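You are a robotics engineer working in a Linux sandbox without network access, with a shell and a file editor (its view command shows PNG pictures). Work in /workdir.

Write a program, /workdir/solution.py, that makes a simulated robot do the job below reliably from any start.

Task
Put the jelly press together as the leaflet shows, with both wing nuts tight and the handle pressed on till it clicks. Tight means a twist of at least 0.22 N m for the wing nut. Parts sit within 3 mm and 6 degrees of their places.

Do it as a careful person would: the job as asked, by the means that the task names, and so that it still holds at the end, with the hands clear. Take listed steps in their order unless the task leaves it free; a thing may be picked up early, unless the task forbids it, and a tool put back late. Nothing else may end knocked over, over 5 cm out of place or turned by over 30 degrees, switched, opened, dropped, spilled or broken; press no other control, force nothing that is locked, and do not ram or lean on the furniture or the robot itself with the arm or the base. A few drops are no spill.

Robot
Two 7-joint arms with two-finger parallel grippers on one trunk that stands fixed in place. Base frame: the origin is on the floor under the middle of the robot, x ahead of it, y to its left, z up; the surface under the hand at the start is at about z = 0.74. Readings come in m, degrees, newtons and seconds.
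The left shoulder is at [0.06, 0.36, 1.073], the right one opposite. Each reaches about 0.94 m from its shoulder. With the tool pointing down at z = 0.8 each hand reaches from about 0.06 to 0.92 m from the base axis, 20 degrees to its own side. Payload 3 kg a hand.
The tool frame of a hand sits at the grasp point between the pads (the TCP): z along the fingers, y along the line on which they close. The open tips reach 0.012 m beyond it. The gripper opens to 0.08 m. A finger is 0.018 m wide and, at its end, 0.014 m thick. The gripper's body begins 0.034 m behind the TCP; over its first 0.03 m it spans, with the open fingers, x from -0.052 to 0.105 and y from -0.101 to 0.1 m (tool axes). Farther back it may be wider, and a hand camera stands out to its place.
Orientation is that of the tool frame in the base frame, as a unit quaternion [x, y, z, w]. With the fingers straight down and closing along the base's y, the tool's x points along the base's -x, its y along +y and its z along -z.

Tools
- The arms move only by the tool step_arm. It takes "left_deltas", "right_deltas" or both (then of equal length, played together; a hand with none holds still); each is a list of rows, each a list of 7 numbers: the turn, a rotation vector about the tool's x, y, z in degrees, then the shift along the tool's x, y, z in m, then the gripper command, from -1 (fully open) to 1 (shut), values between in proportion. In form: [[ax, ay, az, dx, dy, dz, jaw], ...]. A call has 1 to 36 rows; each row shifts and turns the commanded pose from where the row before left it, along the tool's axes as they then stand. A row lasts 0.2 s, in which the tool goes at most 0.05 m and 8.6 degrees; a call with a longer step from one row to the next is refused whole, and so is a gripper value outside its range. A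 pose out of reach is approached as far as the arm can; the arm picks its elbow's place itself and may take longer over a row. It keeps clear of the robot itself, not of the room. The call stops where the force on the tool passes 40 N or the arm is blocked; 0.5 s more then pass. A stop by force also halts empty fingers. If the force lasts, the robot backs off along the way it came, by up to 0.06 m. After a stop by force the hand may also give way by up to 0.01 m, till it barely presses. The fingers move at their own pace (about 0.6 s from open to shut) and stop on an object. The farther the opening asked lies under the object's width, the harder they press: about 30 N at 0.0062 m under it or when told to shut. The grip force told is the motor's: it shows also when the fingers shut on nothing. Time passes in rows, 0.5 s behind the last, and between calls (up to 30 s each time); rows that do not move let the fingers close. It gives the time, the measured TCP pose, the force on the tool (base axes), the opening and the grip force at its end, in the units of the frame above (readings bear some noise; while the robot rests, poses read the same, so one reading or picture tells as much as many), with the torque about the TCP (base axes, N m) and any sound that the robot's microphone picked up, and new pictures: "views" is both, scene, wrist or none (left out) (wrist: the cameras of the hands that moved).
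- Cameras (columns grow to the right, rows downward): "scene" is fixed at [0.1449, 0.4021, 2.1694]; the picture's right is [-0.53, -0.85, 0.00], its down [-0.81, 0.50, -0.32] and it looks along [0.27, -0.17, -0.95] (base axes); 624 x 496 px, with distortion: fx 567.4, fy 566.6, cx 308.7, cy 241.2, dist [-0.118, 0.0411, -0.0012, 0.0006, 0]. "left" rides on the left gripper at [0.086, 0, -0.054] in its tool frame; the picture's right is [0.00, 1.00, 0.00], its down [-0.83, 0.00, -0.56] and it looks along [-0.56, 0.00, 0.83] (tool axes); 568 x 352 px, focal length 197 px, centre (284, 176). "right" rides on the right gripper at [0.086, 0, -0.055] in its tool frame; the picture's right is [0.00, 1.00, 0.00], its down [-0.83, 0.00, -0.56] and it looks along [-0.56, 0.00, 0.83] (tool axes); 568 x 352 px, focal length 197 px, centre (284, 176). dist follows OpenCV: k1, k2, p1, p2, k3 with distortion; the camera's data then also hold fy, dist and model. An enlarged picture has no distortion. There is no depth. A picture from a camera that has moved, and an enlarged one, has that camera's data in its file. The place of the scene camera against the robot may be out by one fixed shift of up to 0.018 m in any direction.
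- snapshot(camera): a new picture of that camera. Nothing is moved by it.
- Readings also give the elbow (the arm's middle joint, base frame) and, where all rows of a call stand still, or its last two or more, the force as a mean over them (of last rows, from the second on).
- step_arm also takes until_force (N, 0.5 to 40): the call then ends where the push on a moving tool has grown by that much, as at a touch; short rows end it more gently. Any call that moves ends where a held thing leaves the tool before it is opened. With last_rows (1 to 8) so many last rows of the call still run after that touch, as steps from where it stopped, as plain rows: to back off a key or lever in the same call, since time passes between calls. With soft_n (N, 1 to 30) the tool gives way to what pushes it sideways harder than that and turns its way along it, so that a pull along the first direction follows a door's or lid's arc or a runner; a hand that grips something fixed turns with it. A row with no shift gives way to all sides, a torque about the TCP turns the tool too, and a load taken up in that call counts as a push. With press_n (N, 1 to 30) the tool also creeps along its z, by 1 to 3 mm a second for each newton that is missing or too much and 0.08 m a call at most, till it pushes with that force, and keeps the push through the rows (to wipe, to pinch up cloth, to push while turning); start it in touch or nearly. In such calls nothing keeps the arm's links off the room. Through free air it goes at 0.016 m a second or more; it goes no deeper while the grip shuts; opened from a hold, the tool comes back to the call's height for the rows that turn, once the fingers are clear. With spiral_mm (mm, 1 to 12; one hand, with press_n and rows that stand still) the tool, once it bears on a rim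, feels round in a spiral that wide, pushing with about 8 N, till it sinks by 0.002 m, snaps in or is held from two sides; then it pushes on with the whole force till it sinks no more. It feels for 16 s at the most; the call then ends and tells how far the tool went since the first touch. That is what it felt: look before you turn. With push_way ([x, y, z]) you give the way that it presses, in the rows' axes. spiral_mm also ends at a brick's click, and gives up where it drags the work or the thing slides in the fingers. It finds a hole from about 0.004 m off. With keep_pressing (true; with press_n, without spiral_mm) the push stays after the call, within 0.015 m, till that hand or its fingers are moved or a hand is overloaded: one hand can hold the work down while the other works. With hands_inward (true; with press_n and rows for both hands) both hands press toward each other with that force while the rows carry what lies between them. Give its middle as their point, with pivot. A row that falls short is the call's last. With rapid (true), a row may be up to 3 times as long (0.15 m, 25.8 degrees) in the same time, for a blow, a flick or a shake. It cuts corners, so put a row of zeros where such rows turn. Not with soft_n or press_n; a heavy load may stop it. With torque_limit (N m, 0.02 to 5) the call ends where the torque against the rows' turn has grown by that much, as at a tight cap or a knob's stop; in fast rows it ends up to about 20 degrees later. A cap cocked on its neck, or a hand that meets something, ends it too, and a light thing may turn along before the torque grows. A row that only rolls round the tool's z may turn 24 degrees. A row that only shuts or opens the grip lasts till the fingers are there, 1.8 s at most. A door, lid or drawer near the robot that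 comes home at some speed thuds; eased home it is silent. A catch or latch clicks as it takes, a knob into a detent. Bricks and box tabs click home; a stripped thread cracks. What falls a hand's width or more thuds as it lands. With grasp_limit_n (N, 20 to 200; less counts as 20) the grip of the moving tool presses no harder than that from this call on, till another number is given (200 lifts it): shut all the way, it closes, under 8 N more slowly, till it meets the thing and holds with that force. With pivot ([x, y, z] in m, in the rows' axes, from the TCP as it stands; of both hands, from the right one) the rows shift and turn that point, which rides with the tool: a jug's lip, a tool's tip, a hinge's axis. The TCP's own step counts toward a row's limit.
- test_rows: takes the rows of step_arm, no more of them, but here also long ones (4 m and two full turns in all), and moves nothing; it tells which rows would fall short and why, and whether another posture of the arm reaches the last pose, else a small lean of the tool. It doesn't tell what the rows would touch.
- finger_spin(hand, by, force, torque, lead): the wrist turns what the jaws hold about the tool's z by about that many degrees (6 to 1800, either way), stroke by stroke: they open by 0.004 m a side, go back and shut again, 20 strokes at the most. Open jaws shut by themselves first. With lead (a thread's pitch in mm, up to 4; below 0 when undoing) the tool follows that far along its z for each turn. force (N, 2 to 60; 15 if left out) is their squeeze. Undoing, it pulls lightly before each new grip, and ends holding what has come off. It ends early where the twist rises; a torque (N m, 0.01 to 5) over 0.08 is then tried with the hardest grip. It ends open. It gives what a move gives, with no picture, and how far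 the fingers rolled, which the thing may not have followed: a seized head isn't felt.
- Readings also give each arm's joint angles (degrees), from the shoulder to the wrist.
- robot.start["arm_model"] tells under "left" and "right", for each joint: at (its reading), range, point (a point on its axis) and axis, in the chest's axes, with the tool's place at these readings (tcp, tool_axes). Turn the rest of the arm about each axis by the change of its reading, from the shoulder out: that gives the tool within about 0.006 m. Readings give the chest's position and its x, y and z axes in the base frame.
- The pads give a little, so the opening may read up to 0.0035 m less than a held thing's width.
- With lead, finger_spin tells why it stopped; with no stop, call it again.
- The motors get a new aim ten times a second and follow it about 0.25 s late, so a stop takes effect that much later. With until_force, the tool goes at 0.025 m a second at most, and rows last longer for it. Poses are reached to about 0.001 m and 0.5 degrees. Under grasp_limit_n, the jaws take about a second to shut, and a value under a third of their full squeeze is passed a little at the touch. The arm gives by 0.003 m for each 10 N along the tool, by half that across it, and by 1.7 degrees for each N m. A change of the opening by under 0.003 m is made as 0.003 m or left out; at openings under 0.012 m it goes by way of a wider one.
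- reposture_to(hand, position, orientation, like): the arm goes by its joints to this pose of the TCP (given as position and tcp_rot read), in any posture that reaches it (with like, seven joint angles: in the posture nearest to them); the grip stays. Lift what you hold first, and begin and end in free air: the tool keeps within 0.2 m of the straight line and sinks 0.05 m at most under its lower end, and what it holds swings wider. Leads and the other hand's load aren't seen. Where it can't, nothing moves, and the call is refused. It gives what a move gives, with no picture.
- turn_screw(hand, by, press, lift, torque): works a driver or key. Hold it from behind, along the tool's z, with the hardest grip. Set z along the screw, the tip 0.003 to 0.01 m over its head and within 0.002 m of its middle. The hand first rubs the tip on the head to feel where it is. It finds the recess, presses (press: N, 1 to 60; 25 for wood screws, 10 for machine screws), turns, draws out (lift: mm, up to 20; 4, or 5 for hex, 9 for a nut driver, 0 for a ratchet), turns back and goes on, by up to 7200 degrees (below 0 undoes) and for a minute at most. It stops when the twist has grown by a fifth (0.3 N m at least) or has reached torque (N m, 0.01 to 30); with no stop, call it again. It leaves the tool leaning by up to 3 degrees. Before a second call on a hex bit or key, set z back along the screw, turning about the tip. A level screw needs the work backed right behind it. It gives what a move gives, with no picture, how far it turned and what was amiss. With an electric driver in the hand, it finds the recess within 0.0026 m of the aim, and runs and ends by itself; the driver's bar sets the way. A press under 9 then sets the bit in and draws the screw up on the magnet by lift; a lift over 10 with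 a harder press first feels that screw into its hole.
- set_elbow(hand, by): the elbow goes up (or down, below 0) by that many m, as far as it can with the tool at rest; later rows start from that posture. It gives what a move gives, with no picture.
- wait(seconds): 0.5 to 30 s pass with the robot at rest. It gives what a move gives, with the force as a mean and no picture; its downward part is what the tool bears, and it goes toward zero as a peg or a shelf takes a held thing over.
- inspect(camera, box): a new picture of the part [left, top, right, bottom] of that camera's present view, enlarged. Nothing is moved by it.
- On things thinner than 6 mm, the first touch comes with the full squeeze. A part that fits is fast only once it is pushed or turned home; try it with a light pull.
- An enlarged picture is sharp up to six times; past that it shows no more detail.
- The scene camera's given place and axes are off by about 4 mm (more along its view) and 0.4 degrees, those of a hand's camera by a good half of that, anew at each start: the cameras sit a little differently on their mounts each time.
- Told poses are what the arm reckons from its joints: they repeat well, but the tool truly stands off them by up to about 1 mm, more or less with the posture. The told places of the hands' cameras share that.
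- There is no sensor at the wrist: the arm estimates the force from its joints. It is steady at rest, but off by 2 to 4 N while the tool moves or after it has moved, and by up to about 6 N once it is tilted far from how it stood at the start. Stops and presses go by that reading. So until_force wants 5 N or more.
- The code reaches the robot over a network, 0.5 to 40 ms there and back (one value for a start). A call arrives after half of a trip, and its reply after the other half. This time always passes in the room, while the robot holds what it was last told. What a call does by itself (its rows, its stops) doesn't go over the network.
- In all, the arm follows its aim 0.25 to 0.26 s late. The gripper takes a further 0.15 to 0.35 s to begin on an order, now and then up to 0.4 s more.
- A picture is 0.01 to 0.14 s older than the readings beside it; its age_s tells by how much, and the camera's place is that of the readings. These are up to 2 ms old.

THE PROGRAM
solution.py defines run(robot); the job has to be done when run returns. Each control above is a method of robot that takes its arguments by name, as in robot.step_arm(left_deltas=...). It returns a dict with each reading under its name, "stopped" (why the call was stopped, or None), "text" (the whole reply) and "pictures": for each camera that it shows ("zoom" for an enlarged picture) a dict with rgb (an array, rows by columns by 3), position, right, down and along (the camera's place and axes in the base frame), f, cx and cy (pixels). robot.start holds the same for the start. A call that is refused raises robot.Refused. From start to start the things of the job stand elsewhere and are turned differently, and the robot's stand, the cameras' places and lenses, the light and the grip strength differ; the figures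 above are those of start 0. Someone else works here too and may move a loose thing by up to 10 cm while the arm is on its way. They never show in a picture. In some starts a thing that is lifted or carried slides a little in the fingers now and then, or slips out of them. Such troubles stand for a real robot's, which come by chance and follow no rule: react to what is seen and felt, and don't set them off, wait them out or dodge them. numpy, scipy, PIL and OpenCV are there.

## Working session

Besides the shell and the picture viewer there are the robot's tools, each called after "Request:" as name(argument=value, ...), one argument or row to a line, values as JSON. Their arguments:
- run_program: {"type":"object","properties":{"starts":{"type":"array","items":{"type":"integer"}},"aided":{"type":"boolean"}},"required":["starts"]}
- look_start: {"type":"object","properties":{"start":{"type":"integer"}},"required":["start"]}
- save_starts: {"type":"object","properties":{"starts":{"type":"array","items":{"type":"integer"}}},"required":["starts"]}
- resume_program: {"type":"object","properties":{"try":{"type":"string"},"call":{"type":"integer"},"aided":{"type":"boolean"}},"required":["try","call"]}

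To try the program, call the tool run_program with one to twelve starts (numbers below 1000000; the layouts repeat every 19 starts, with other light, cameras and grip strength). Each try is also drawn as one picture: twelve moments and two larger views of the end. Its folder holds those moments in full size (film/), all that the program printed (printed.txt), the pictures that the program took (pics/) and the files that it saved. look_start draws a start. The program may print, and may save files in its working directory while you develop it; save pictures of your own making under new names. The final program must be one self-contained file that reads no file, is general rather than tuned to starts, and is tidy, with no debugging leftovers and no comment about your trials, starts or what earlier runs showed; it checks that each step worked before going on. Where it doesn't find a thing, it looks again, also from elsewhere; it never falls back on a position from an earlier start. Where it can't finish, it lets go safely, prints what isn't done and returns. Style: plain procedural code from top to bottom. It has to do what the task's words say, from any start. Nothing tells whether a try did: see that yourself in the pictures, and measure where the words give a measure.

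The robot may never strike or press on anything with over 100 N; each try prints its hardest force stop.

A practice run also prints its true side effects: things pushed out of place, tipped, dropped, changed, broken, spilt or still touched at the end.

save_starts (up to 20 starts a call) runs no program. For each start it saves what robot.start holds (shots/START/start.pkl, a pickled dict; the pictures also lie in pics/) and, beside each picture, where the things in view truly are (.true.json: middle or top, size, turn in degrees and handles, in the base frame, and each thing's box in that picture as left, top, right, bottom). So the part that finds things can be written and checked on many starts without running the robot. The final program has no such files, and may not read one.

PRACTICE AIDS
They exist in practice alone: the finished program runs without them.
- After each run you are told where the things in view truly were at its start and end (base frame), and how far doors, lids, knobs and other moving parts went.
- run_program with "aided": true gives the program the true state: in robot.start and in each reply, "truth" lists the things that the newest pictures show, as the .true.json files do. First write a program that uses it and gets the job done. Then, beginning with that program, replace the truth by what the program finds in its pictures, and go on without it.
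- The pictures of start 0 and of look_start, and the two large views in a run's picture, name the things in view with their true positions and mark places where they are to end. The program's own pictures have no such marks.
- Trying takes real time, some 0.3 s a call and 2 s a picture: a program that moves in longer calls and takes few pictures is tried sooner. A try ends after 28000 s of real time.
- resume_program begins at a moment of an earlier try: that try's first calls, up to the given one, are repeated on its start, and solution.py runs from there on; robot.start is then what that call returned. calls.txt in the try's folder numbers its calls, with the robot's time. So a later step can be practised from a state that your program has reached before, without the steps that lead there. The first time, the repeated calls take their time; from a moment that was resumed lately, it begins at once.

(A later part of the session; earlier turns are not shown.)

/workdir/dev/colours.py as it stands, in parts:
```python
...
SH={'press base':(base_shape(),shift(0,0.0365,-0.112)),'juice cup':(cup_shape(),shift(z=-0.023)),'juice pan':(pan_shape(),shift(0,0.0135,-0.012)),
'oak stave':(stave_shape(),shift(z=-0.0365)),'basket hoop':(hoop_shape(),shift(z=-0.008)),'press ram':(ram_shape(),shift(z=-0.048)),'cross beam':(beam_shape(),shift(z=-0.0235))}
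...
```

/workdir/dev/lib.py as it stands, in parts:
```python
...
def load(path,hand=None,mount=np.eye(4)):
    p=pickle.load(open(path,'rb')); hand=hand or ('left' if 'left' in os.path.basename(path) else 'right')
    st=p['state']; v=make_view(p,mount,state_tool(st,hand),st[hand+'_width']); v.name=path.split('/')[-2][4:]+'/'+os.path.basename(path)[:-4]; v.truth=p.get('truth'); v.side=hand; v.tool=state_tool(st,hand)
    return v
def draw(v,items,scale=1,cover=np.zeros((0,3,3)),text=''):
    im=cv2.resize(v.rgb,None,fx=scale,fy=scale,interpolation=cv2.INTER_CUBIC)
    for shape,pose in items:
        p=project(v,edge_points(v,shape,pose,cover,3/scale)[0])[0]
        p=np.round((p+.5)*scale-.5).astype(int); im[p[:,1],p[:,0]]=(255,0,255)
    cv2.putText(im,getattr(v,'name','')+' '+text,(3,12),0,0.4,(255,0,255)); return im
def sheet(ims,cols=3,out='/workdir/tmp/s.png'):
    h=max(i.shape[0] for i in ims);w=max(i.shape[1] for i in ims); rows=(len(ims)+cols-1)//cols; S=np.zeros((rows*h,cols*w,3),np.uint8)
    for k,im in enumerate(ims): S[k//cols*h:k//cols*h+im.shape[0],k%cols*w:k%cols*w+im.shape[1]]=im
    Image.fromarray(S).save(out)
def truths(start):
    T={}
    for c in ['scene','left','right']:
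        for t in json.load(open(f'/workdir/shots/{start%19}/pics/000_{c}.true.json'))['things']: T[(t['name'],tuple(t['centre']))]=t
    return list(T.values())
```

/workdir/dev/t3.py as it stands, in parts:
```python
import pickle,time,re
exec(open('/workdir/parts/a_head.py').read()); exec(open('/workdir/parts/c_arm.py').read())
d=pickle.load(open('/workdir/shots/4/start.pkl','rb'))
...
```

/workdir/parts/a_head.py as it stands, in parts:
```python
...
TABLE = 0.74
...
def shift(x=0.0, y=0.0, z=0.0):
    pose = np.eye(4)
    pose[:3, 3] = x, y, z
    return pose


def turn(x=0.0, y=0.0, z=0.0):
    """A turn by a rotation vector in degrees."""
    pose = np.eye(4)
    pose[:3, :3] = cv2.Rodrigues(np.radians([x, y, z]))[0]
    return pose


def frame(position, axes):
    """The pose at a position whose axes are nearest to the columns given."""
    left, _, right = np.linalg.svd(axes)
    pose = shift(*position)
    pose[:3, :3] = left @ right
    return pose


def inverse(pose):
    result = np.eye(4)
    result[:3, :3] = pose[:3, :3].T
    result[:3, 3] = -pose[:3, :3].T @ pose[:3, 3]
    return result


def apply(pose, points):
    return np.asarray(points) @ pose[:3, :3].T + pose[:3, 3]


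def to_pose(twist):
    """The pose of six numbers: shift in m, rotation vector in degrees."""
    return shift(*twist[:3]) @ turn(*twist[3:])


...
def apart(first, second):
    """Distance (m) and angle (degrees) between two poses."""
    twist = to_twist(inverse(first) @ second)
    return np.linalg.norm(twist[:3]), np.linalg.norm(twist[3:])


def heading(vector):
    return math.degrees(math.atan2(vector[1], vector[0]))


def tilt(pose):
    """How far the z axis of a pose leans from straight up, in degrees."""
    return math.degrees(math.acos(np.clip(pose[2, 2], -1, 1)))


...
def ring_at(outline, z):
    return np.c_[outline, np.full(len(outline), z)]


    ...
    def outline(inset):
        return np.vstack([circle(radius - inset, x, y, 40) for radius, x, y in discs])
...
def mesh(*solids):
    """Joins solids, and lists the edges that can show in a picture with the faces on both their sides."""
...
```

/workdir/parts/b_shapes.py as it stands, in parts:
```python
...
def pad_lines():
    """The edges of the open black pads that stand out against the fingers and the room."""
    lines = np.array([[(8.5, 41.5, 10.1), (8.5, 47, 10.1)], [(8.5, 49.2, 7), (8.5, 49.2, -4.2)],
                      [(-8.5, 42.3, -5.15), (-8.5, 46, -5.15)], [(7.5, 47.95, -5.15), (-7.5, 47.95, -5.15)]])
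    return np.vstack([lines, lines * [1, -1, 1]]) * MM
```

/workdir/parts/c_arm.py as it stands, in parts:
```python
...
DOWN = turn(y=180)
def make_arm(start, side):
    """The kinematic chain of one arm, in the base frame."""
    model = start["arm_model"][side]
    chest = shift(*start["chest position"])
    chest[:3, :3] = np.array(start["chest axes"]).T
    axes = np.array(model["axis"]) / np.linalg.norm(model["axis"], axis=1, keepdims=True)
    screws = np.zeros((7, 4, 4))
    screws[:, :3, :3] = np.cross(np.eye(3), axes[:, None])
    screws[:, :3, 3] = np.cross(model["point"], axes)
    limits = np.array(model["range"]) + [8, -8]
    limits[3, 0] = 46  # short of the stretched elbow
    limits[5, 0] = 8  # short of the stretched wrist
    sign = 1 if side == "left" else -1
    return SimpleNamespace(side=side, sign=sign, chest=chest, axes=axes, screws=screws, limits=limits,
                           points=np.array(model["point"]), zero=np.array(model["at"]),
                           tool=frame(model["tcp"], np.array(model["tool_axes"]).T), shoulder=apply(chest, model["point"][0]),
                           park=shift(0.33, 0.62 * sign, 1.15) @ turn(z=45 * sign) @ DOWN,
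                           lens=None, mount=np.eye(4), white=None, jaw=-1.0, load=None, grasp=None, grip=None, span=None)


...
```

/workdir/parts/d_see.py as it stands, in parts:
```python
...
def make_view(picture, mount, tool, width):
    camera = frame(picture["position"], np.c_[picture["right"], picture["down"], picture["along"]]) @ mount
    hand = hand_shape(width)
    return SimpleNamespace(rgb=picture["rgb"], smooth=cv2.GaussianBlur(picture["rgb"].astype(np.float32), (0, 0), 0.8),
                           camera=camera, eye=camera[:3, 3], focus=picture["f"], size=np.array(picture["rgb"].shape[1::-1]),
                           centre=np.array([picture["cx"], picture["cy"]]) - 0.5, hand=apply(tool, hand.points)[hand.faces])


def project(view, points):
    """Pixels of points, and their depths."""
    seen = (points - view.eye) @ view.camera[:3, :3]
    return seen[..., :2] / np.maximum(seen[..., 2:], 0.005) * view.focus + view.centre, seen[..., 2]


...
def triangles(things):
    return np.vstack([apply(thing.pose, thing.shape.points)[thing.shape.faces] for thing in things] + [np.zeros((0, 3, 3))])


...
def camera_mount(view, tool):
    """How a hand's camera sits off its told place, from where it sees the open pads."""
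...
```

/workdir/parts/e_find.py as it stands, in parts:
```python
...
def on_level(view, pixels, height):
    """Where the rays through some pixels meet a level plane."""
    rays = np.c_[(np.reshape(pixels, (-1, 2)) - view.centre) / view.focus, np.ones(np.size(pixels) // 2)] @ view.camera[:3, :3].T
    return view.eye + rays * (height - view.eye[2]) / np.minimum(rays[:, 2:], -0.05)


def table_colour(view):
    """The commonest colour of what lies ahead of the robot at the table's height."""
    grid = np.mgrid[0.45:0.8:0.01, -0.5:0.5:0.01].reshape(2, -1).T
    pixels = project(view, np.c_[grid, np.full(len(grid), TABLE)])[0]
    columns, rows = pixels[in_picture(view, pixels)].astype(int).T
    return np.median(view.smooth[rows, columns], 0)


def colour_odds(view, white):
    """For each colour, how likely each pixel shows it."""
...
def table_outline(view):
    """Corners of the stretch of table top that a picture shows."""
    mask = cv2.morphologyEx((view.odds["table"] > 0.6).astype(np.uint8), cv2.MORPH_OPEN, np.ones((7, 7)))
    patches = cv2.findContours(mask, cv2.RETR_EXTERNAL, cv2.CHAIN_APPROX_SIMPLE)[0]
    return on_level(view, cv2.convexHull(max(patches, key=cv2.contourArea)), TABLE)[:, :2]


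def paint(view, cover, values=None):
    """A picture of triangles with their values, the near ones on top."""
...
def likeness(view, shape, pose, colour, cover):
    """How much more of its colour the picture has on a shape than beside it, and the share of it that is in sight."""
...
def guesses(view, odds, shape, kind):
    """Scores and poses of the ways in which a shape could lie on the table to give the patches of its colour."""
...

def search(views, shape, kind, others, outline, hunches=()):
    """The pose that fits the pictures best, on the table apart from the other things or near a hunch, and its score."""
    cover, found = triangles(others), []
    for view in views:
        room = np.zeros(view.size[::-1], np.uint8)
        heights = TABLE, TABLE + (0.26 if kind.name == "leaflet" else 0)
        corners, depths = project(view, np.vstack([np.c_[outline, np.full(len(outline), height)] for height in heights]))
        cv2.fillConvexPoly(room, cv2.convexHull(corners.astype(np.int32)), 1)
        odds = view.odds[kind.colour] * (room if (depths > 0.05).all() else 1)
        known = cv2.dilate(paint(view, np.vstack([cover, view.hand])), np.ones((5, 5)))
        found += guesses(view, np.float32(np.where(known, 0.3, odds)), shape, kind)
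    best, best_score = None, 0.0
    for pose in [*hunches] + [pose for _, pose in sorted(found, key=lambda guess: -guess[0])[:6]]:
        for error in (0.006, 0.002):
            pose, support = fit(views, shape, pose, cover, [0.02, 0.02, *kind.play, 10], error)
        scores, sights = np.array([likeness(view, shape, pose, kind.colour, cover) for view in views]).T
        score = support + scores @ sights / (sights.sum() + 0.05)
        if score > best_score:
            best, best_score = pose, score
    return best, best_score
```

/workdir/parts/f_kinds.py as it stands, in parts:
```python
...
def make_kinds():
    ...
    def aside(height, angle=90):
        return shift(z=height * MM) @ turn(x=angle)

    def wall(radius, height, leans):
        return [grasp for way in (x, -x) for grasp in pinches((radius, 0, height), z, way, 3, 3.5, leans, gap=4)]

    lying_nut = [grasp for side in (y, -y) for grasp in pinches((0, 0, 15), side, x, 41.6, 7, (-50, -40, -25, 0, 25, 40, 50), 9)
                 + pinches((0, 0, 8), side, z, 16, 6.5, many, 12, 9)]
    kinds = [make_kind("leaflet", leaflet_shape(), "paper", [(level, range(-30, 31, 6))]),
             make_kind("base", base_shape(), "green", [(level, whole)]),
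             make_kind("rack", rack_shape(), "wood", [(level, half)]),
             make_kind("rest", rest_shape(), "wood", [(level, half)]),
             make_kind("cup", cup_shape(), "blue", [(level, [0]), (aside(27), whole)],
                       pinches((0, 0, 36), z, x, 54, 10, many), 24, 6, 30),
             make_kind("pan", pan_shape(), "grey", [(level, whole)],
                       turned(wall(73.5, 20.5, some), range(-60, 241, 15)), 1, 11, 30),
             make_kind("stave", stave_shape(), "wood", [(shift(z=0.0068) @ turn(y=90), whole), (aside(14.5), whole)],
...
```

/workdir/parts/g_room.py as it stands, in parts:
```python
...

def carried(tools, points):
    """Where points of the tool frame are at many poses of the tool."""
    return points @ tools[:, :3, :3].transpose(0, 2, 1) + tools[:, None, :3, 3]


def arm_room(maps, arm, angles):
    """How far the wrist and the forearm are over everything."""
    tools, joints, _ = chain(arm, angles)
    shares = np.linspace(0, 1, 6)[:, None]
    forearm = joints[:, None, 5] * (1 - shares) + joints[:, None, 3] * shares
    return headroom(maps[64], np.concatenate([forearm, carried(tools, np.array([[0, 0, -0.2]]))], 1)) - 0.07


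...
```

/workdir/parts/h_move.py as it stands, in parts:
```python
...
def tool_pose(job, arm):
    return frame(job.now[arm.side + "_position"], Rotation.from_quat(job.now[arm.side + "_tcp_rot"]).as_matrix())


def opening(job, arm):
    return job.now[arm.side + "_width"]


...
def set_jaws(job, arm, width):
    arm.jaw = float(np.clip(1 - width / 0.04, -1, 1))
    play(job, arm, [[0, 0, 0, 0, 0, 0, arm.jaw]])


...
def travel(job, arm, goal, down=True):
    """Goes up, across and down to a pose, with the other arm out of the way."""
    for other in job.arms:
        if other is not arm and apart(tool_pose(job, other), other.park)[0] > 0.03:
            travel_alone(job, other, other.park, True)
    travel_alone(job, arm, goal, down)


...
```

View /workdir/tmp/s.png

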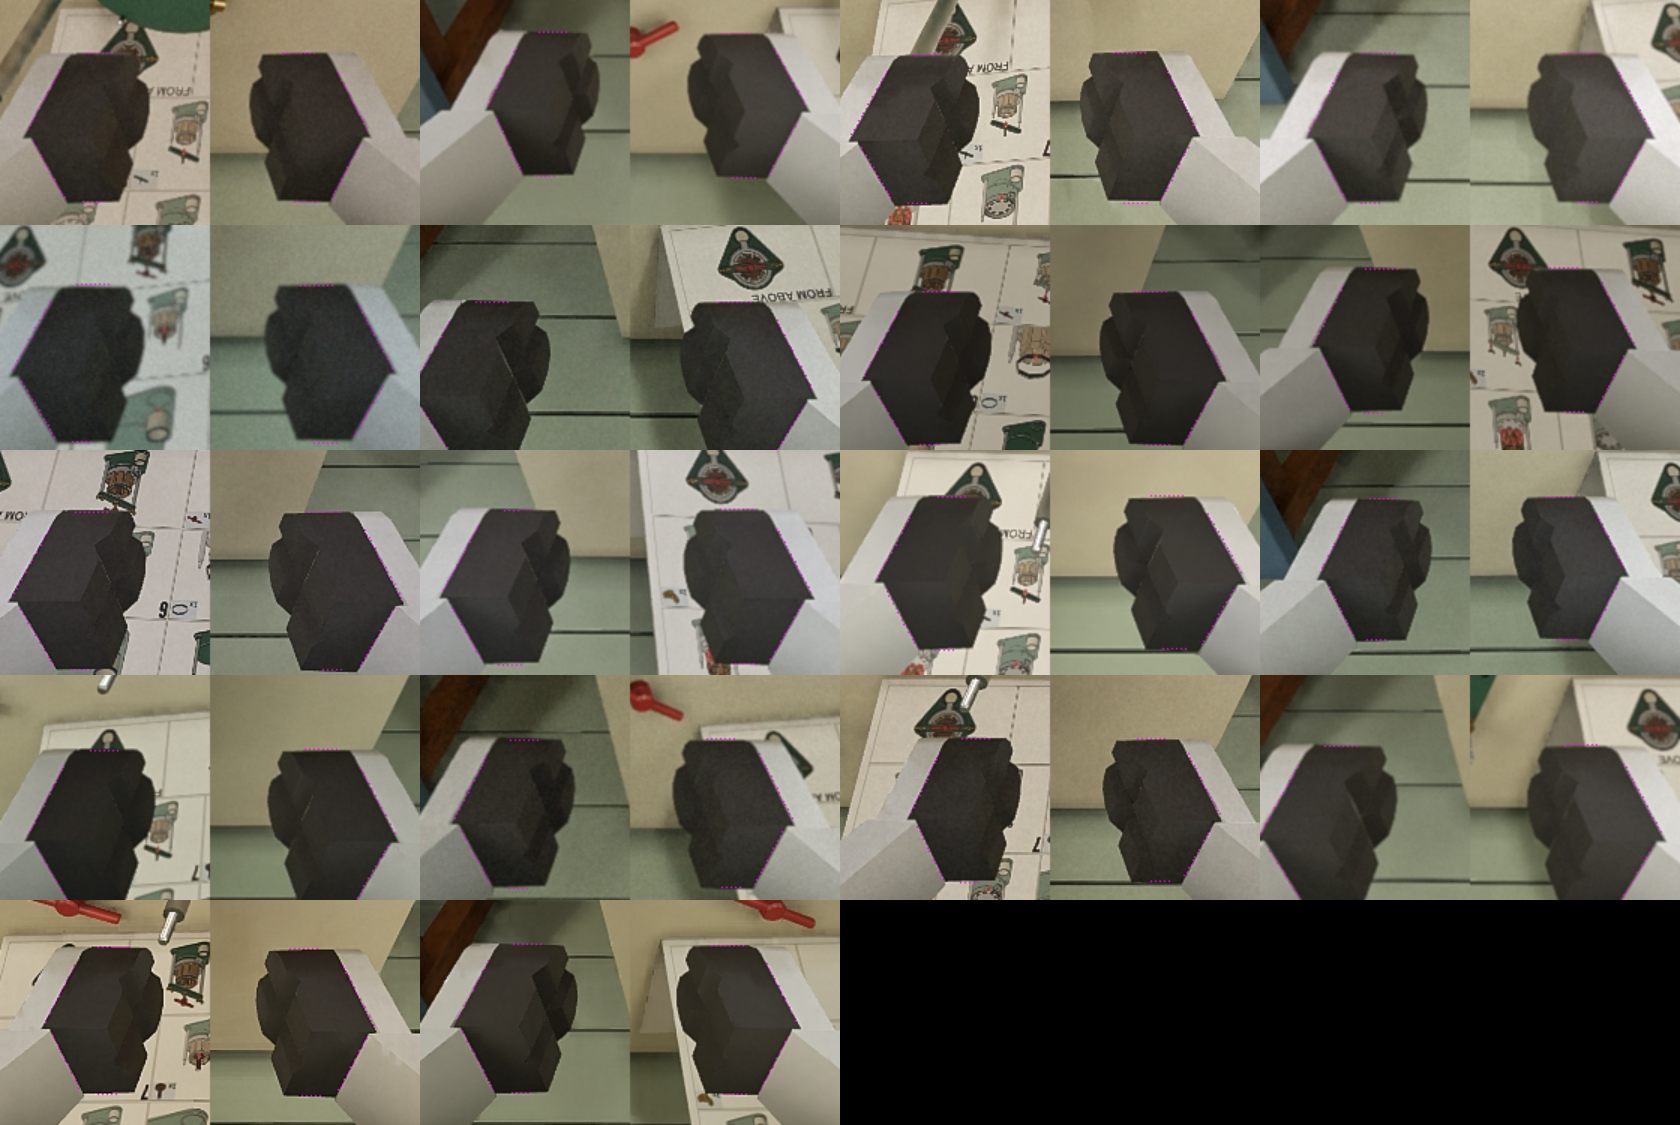

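```bash
cd /workdir && python - <<'E'
p='parts/e_find.py'; s=open(p).read()
s=s.replace('''    mask = cv2.morphologyEx((view.odds["table"] > 0.6).astype(np.uint8), cv2.MORPH_OPEN, np.ones((7, 7)))
    patches = cv2.findContours(mask, cv2.RETR_EXTERNAL, cv2.CHAIN_APPROX_SIMPLE)[0]
    return on_level(view, cv2.convexHull(max(patches, key=cv2.contourArea)), TABLE)[:, :2]
''','''    mask = cv2.morphologyEx(np.uint8(view.odds["table"] + view.odds["paper"] > 0.7), cv2.MORPH_OPEN, np.ones((7, 7)))
    patches = cv2.findContours(mask, cv2.RETR_EXTERNAL, cv2.CHAIN_APPROX_NONE)[0]
    return np.minimum(on_level(view, max(patches, key=cv2.contourArea), TABLE)[:, :2], 1.1)
''')
a=s.index('def search(views')
s=s[:a]+'''def judge(views, shape, kind, pose, cover, errors=(0.006, 0.002)):
    """Fits a thing that rests near a pose. Its score adds up how well its edges and its colour match the pictures."""
    for error in errors:
        pose, support = fit(views, shape, pose, cover, [0.02, 0.02, *kind.play, 10], error)
    scores, sights = np.array([likeness(view, shape, pose, kind.colour, cover) for view in views]).T
    return pose, support + scores @ sights / (sights.sum() + 0.05)


def search(views, shape, kind, cover, outline, hunches=()):
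    """The pose that fits the pictures best, on the table apart from the other things or near a hunch, and its score."""
    found = []
    for view in views:
        room = np.zeros(view.size[::-1], np.uint8)
        heights = TABLE, TABLE + (0.26 if kind.name == "leaflet" else 0)
        corners, depths = project(view, np.vstack([np.c_[outline, np.full(len(outline), height)] for height in heights]))
        cv2.fillConvexPoly(room, cv2.convexHull(corners.astype(np.int32)), 1)
        odds = view.odds[kind.colour] * (room if (depths > 0.05).all() else 1)
        known = cv2.dilate(paint(view, np.vstack([cover, view.hand])), np.ones((5, 5)))
        found += guesses(view, np.float32(np.where(known, 0.3, odds)), shape, kind)
    poses = [*hunches] + [pose for _, pose in sorted(found, key=lambda guess: -guess[0])[:6]]
    return max([(None, 0.0)] + [judge(views, shape, kind, pose, cover) for pose in poses], key=lambda result: result[1])
'''
open(p,'w').write(s)
E
cat > parts/i_look.py <<'E'


# ---------------------------------------------------------------- looking

SURE = 1.15  # the score from which a thing counts as seen
RACK_SEATS = [shift(x, y, 0.018) for y in (-0.093, -0.031, 0.031, 0.093) for x in (-0.03, 0.03)]
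VANTAGES = [[(0.39, 0.36, 1.19, 0), (0.42, 0.02, 1.19, 0)],
            [(0.55, 0.45, 1.17, -40), (0.58, 0.12, 1.17, 30)],
            [(0.36, 0.56, 1.17, 0), (0.62, 0.30, 1.15, -85)]]


def make_things():
    """A thing that sits in another has that one as its host, and a seat in the host's frame."""
    kinds = make_kinds()
    things = [SimpleNamespace(kind=kinds[name], shape=kinds[name].shape, pose=None, found=False, host=None, seat=None)
              for name in ["base", "leaflet", "rack", "pan", "beam", "rest", "ram", "hoop", "cup", "handle", "nut", "nut"]
              + ["stave"] * 8]
    for stave, seat in zip(things[-8:], RACK_SEATS):
        stave.host, stave.seat = things[2], seat
    return things


def named(job, *names):
    return [thing for thing in job.things if thing.kind.name in names]


def group(job, host):
    return [host] + [thing for thing in job.things if thing.host is host]


def joined(things):
    """One shape of things of a group, in the frame of their host."""
    return mesh(*[(apply(np.eye(4) if thing.host is None else thing.seat, thing.shape.points), thing.shape.faces,
                   thing.shape.colours) for thing in things])


def note(job, host, pose):
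    """Notes where a thing is, with all that sits in it."""
    for thing in group(job, host):
        thing.pose, thing.found = pose if thing is host else pose @ thing.seat, True


def cover_of(job, but):
    return triangles([thing for thing in job.things if thing.found and not any(thing is other for other in but)])


def corners_of(things):
    return np.vstack([apply(thing.pose, thing.shape.points) for thing in things])


def look(job, arm, points=None, margin=0.012):
    """A picture by a hand's camera, enlarged round some points if they are given."""
    tool = tool_pose(job, arm)
    if points is None:
        picture = job.robot.snapshot(camera=arm.side)["pictures"][arm.side]
    else:
        lens = arm.lens
        pixels, depths = project(lens, apply(inverse(tool @ lens.camera @ arm.mount @ inverse(lens.camera)), points))
        low, high = np.clip([pixels.min(0), pixels.max(0)], 0, lens.size)
        half = lens.size / 2 * np.clip(np.max((high - low + 2 * margin * lens.focus / depths.mean()) / lens.size), 0.17, 1)
        middle = np.clip((low + high) / 2, half, lens.size - half)
        picture = job.robot.inspect(camera=arm.side, box=np.r_[middle - half, middle + half].round(1).tolist())["pictures"]["zoom"]
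    view = make_view(picture, arm.mount, tool, opening(job, arm))
    keep(job, arm, picture, view)  #DEV
    if arm.white is None:
        arm.white = table_colour(view)
    view.odds = colour_odds(view, arm.white)
    return view


def calibrate(job, arm):
    """Finds a camera's true place on its hand."""
    tool = tool_pose(job, arm)
    mount, support = camera_mount(look(job, arm, apply(tool, pad_lines().reshape(-1, 3)), 0.02), tool)
    say(arm.side, "mount", mount[:3, 3] * 1000, support)  #DEV
    arm.mount = arm.mount @ mount
    arm.calibrated = support > 0.85


def locate(job, views):
    """Checks that the things are where they were, and searches for the others."""
    hosts = [thing for thing in job.things if thing.host is None and not any(arm.load is thing for arm in job.arms)]
    for thing in [thing for thing in hosts if thing.found]:
        members = group(job, thing)
        pose, score = judge(views, joined(members), thing.kind, thing.pose, cover_of(job, members))
        if score < SURE:
            for member in members:
                member.found = False
        elif apart(pose, thing.pose)[0] > 0.003:
            note(job, thing, pose)
    for thing in [thing for thing in hosts if not thing.found]:
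        hunches = [] if thing.pose is None else [thing.pose]
        pose, score = search(views, joined(group(job, thing)), thing.kind, cover_of(job, []), job.outline, hunches)
        say("search", thing.kind.name, score, pose)  #DEV
        if score > (SURE if thing.kind.grasps else 0.8):
            note(job, thing, pose)


def survey(job):
    """Looks over the table from more and more places till all things are found."""
    views = []
    for places in VANTAGES:
        for arm in [arm for arm in job.arms if not arm.load]:
            set_jaws(job, arm, 0.08)
            for x, y, z, yaw in places:
                travel(job, arm, shift(x, y * arm.sign, z) @ turn(z=yaw * arm.sign) @ DOWN)
                if not arm.calibrated:
                    calibrate(job, arm)
                views.append(look(job, arm))
        if job.outline is None:
            job.outline = cv2.convexHull(np.float32(np.vstack([table_outline(view) for view in views])))[:, 0]
        locate(job, views)
        sketch(job, views, "survey")  #DEV
        if all(thing.found for thing in job.things):
            return
E
sed -i 's/lens=None, mount=np.eye(4), white=None, jaw=-1.0, load=None, grasp=None, grip=None, span=None)/lens=None, mount=np.eye(4), calibrated=False, white=None,\n                           jaw=-1.0, load=None, grasp=None, grip=None, span=None)/' parts/c_arm.py
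cd dev && cat > t5.py <<'E'
from lib import *
from colours import SH
ims=[]
N={'press base':'base','juice cup':'cup','juice pan':'pan','basket hoop':'hoop','press ram':'ram','cross beam':'beam','wing nut':'nut','press handle':'handle'}
SH['wing nut']=(None,shift(z=-0.011)); SH['press handle']=(None,shift(z=-0.014))
import lib
for s in map(int,sys.argv[1:]):
    r=glob.glob(f'/workdir/runs/01[23]_start{s}')[0]
    M={}
    for h in('left','right'): v=load(r+f'/f_{h}.pkl'); M[h]=camera_mount(v,v.tool)[0]
    V=[load(f,mount=M['left' if 'left' in f else 'right']) for f in sorted(glob.glob(r+'/v_*.pkl'))]
    for k,v in enumerate(V): v.odds=colour_odds(v,table_colour(V[k//2*2]))
    job=SimpleNamespace(things=make_things(),arms=[],outline=cv2.convexHull(np.vstack([table_outline(v) for v in V]).astype(np.float32))[:,0])
    print('start',s,job.outline.min(0).round(2),job.outline.max(0).round(2))
    tr=truths(s); out=[]
    def say(_,n,sc,P):
        if P is None: out.append(f'{n} MISSING'); return
        e=[(np.linalg.norm(apply(P@inverse(SH[x['name']][1]),[0,0,0])-x['centre'])*1e3,x['yaw'],x['tilt']) for x in tr if N.get(x['name'])==n]
        e=min(e) if e else None
        out.append(f"{n} {sc:.2f}"+(f" e={e[0]:.0f} dy={(heading(P[:,0])-e[1]+90)%180-90:.0f} t={tilt(P)-e[2]:.0f}" if e else ''))
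    lib.say=say; t=time.time(); locate(job,V)
    print(' | '.join(out),round(time.time()-t))
    ims+=[draw(v,[(t.shape,t.pose) for t in job.things if t.found],1.4) for v in (V[3],)]
sheet(ims,2)
E
python t5.py 0 2 4 6 9 12 14 16 17
```

```text
start 0 [ 0.41 -1.05] [1.1 1.1]
base 1.74 e=1 dy=0 t=0 | leaflet 1.42 | rack 1.65 | pan 1.45 e=1 dy=0 t=0 | beam 1.56 e=3 dy=-1 t=1 | rest 1.51 | ram 1.67 e=2 dy=-77 t=0 | hoop 1.50 e=1 dy=-89 t=0 | cup 1.54 e=1 dy=60 t=0 | handle 1.67 | nut 1.35 e=2 dy=-8 t=-90 | nut 1.32 e=0 dy=8 t=-0 20
start 2 [ 0.31 -1.19] [1.1 1.1]
base 1.73 e=2 dy=-0 t=0 | leaflet 0.93 | rack 1.60 | pan 1.54 e=1 dy=-1 t=0 | beam 1.63 e=2 dy=1 t=2 | rest 1.69 | ram 1.75 e=1 dy=5 t=0 | hoop 1.57 e=2 dy=88 t=0 | cup 1.67 e=2 dy=16 t=0 | handle 1.73 | nut 1.50 e=1 dy=-3 t=0 | nut 1.44 e=3 dy=-0 t=-0 21
start 4 [ 0.36 -1.43] [1.1 1.1]
base 1.73 e=0 dy=-0 t=0 | leaflet 1.11 | rack 1.65 | pan 1.51 e=1 dy=-1 t=0 | beam 1.65 e=4 dy=-0 t=-4 | rest 1.72 | ram 1.69 e=3 dy=78 t=0 | hoop 1.52 e=1 dy=-43 t=0 | cup 1.47 e=2 dy=56 t=0 | handle 1.68 | nut 1.46 e=2 dy=6 t=0 | nut 1.38 e=4 dy=-1 t=-0 21
start 6 [ 0.32 -1.02] [1.1  1.01]
base 1.75 e=3 dy=-0 t=0 | leaflet 0.71 | rack 1.60 | pan 1.54 e=4 dy=-0 t=0 | beam 1.50 e=5 dy=-2 t=1 | rest 1.56 | ram 1.69 e=5 dy=-17 t=0 | hoop 1.53 e=1 dy=90 t=0 | cup 1.60 e=3 dy=-66 t=0 | handle 1.71 | nut 1.41 e=6 dy=-1 t=0 | nut 1.31 e=1 dy=-4 t=0 21
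start 9 [ 0.37 -0.6 ] [1.1  0.88]
base 1.78 e=2 dy=-0 t=0 | leaflet 1.42 | rack 1.69 | pan 1.46 e=3 dy=-0 t=0 | beam 1.73 e=12 dy=-1 t=-1 | rest 1.63 | ram 1.72 e=2 dy=59 t=0 | hoop 1.47 e=3 dy=45 t=0 | cup 1.54 e=2 dy=-86 t=0 | handle 1.64 | nut 1.52 e=1 dy=-1 t=0 | nut 1.48 e=4 dy=6 t=0 19
start 12 [ 0.27 -2.  ] [1.1 1.1]
base 1.72 e=4 dy=0 t=0 | leaflet 1.49 | rack 1.56 | pan 1.45 e=6 dy=0 t=0 | beam 1.35 e=3 dy=1 t=1 | rest 1.54 | ram 1.54 e=11 dy=-57 t=0 | hoop 1.32 e=2 dy=-44 t=0 | cup 1.45 e=2 dy=-64 t=0 | handle 1.57 | nut 1.45 e=5 dy=-1 t=-0 | nut 1.45 e=3 dy=-5 t=-0 20
start 14 [ 0.27 -0.62] [1.1 1.1]
base 1.70 e=2 dy=-0 t=0 | leaflet 1.39 | rack 1.51 | pan 1.50 e=2 dy=0 t=0 | beam 1.56 e=4 dy=1 t=-5 | rest 1.61 | ram 1.60 e=2 dy=82 t=0 | hoop 1.51 e=2 dy=-2 t=0 | cup 1.58 e=3 dy=-81 t=0 | handle 1.72 | nut 1.25 e=3 dy=-2 t=0 | nut 1.22 e=2 dy=8 t=0 19
start 16 [ 0.32 -1.26] [1.1 1.1]
base 1.74 e=2 dy=-0 t=0 | leaflet 0.43 | rack 1.57 | pan 1.55 e=2 dy=-0 t=0 | beam 1.62 e=5 dy=-1 t=2 | rest 0.76 | ram 1.69 e=1 dy=6 t=0 | hoop 1.51 e=2 dy=-89 t=0 | cup 1.39 e=2 dy=83 t=0 | handle 1.68 | nut 1.36 e=5 dy=-7 t=-0 | nut 1.29 e=2 dy=-11 t=-90 21
start 17 [ 0.27 -1.4 ] [1.1 1.1]
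base 1.79 e=2 dy=-0 t=0 | leaflet 1.44 | rack 1.60 | pan 1.57 e=2 dy=-0 t=0 | beam 1.70 e=3 dy=-0 t=-2 | rest 1.72 | ram 1.68 e=2 dy=49 t=0 | hoop 1.55 e=2 dy=-90 t=0 | cup 1.56 e=1 dy=-76 t=0 | handle 1.73 | nut 1.47 e=2 dy=-1 t=-0 | nut 1.41 e=3 dy=5 t=-90 21
```

View /workdir/tmp/s.png

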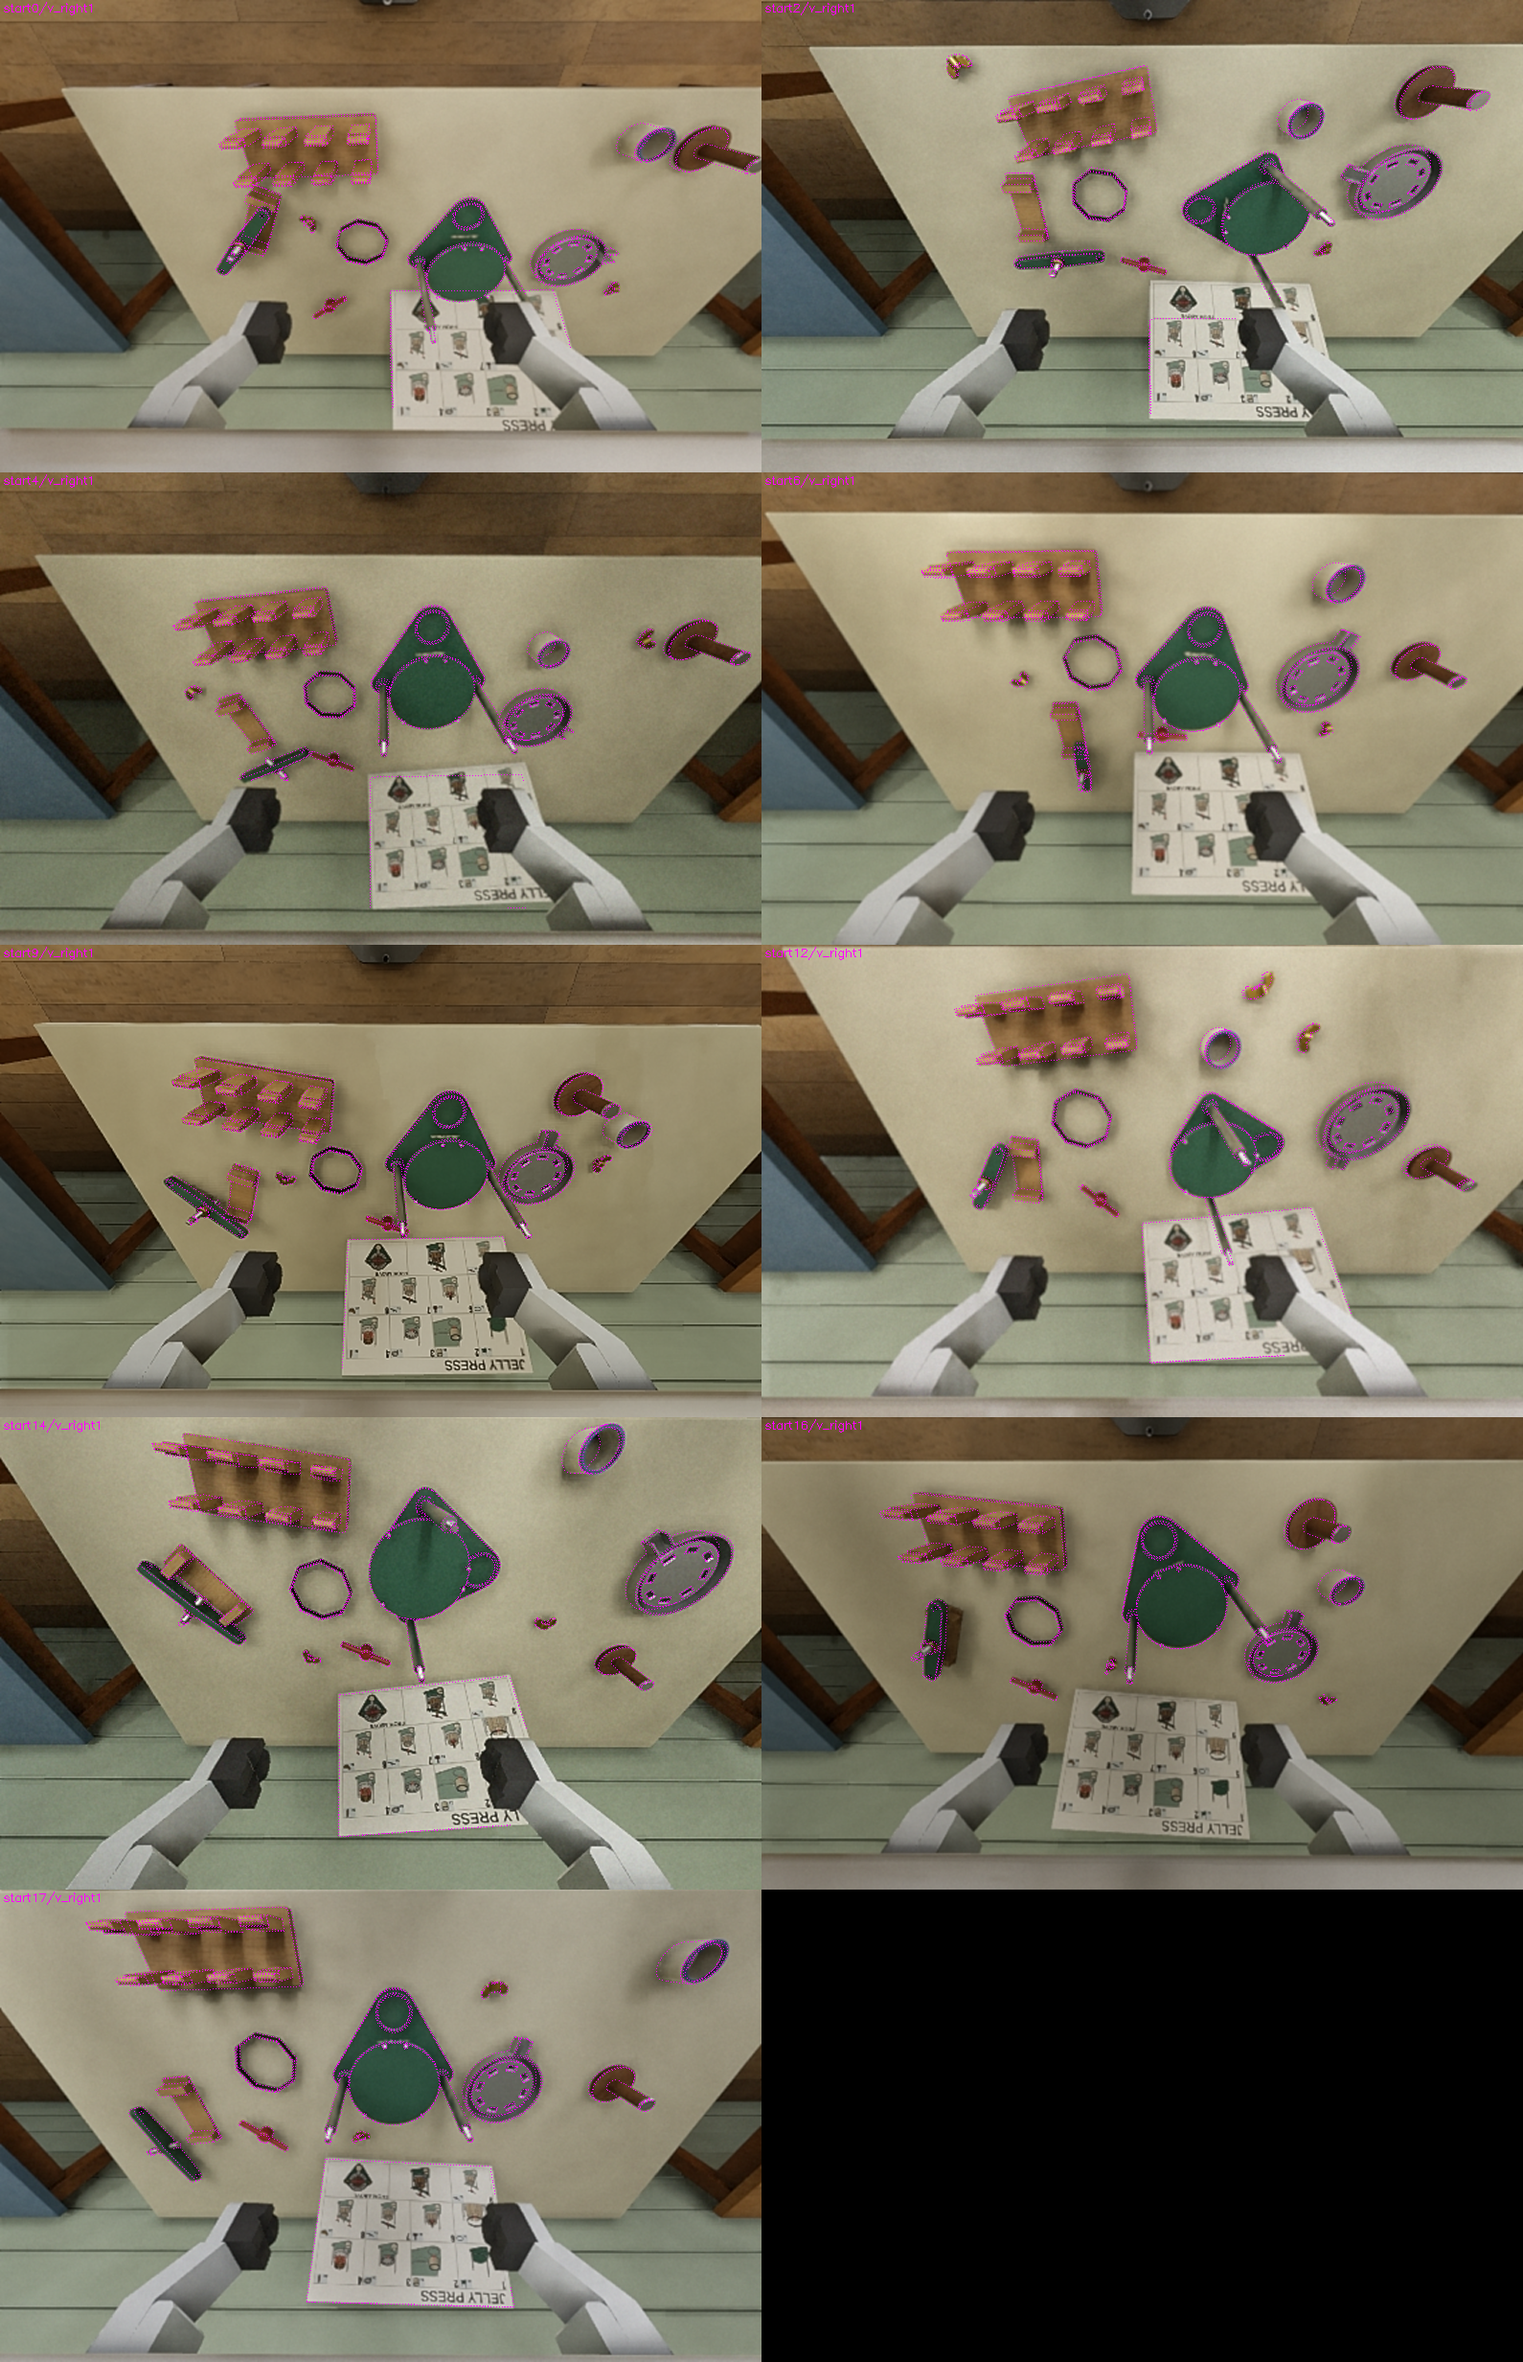

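```bash
cd /workdir && python - <<'E'
p='parts/e_find.py'; s=open(p).read()
s=s.replace('''    return np.minimum(on_level(view, max(patches, key=cv2.contourArea), TABLE)[:, :2], 1.1)
''','''    corners = on_level(view, max(patches, key=cv2.contourArea), TABLE)[:, :2]
    near = corners[corners[:, 0] < 0.9]
    return np.vstack([near, near * [0, 1] + [1.1, 0]])
''')
s=s.replace('''        heights = TABLE, TABLE + (0.26 if kind.name == "leaflet" else 0)
        corners, depths = project(view, np.vstack([np.c_[outline, np.full(len(outline), height)] for height in heights]))
''','''        corners, depths = project(view, ring_at(outline, TABLE))
''')
s=s.replace('''def judge(''','''def leaflet_guesses(views):
    """The poses at which the leaflet's front would have the most paper inside its rim and the least outside."""
    grid = np.mgrid[0.6:1.1:0.012, -0.6:0.7:0.015, -32:33:4].reshape(3, -1).T
    poses = np.tile(np.eye(4), (len(grid), 1, 1))
    poses[:, :3, :3] = Rotation.from_euler("z", grid[:, 2], degrees=True).as_matrix()
    poses[:, :3, 3] = ring_at(grid[:, :2], TABLE)
    scores = np.zeros(len(grid))
    for inset in (0.008, -0.008):
        rim = [(y, inset) for y in np.linspace(-0.19, 0.19, 12)]
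        rim += [(side * (0.21 - inset), up) for side in (-1, 1) for up in np.linspace(0.02, 0.2, 6)]
        points = carried(poses, np.array([(0.475 * up, y, 0.88 * max(up, 0)) for y, up in rim]))
        for view in views:
            columns, rows = np.clip(project(view, points)[0].round().astype(int), 0, view.size - 1).T
            scores += np.sign(inset) * cv2.blur(view.odds["paper"], (3, 3))[rows, columns].mean(0)
    return list(poses[np.argsort(-scores)[:4]])


def judge(''')
open(p,'w').write(s)
p='parts/g_room.py'; s=open(p).read()
a=s.index('def carried'); b=s.index('def arm_room')
c=s[a:b]; s=s[:a]+s[b:]; open(p,'w').write(s)
p='parts/a_head.py'; s=open(p).read()
s=s.replace('def to_pose','''def carried(poses, points):
    """Where some points of a frame are at many poses of it."""
    return points @ poses[:, :3, :3].transpose(0, 2, 1) + poses[:, None, :3, 3]


def to_pose''')
open(p,'w').write(s)
p='parts/i_look.py'; s=open(p).read()
s=s.replace('''        hunches = [] if thing.pose is None else [thing.pose]
''','''        hunches = leaflet_guesses(views) if thing.kind.name == "leaflet" else [] if thing.pose is None else [thing.pose]
''')
open(p,'w').write(s)
p='parts/f_kinds.py'; s=open(p).read()
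s=s.replace('"paper", [(level, range(-30, 31, 6))])','"paper", [])')
open(p,'w').write(s)
E
cd dev && sed -i 's/out.append(f"{n} {sc:.2f}"+/if n in("leaflet","rest"): out.append(f"{n} {sc:.2f} {P[:2,3].round(3)} {heading(P[:,0]):.0f}"+/' t5.py && python t5.py 0 2 4 6 9 12 14 16 17
```

```text
start 0 [ 0.41 -0.55] [1.1  0.85]
leaflet 1.42 [0.875 0.213] 1 | rest 1.51 [ 0.666 -0.281] 156 21
start 2 [ 0.31 -0.55] [1.1  0.85]
leaflet 1.51 [0.824 0.207] -2 | rest 1.69 [ 0.606 -0.269] 180 20
start 4 [ 0.36 -0.6 ] [1.1 0.8]
leaflet 1.55 [0.87  0.153] 7 | rest 1.72 [ 0.714 -0.333] 18 19
start 6 [ 0.32 -0.6 ] [1.1  0.81]
leaflet 1.46 [0.817 0.17 ] -0 | rest 1.56 [ 0.739 -0.192] 1 19
start 9 [ 0.37 -0.6 ] [1.1  0.81]
leaflet 1.42 [0.869 0.102] 2 | rest 1.63 [ 0.719 -0.349] 158 19
start 12 [ 0.27 -0.58] [1.1  0.85]
leaflet 1.49 [0.781 0.184] 7 | rest 1.54 [ 0.648 -0.279] -8 18
start 14 [ 0.27 -0.61] [1.1 0.8]
leaflet 1.39 [0.772 0.084] 9 | rest 1.61 [ 0.523 -0.35 ] 36 18
start 16 [ 0.32 -0.7 ] [1.1  0.71]
leaflet 1.37 [0.815 0.015] -5 | rest MISSING 17
start 17 [ 0.27 -0.7 ] [1.1  0.71]
leaflet 1.43 [0.79 0.05] -3 | rest 1.72 [ 0.637 -0.432] 5 18
```

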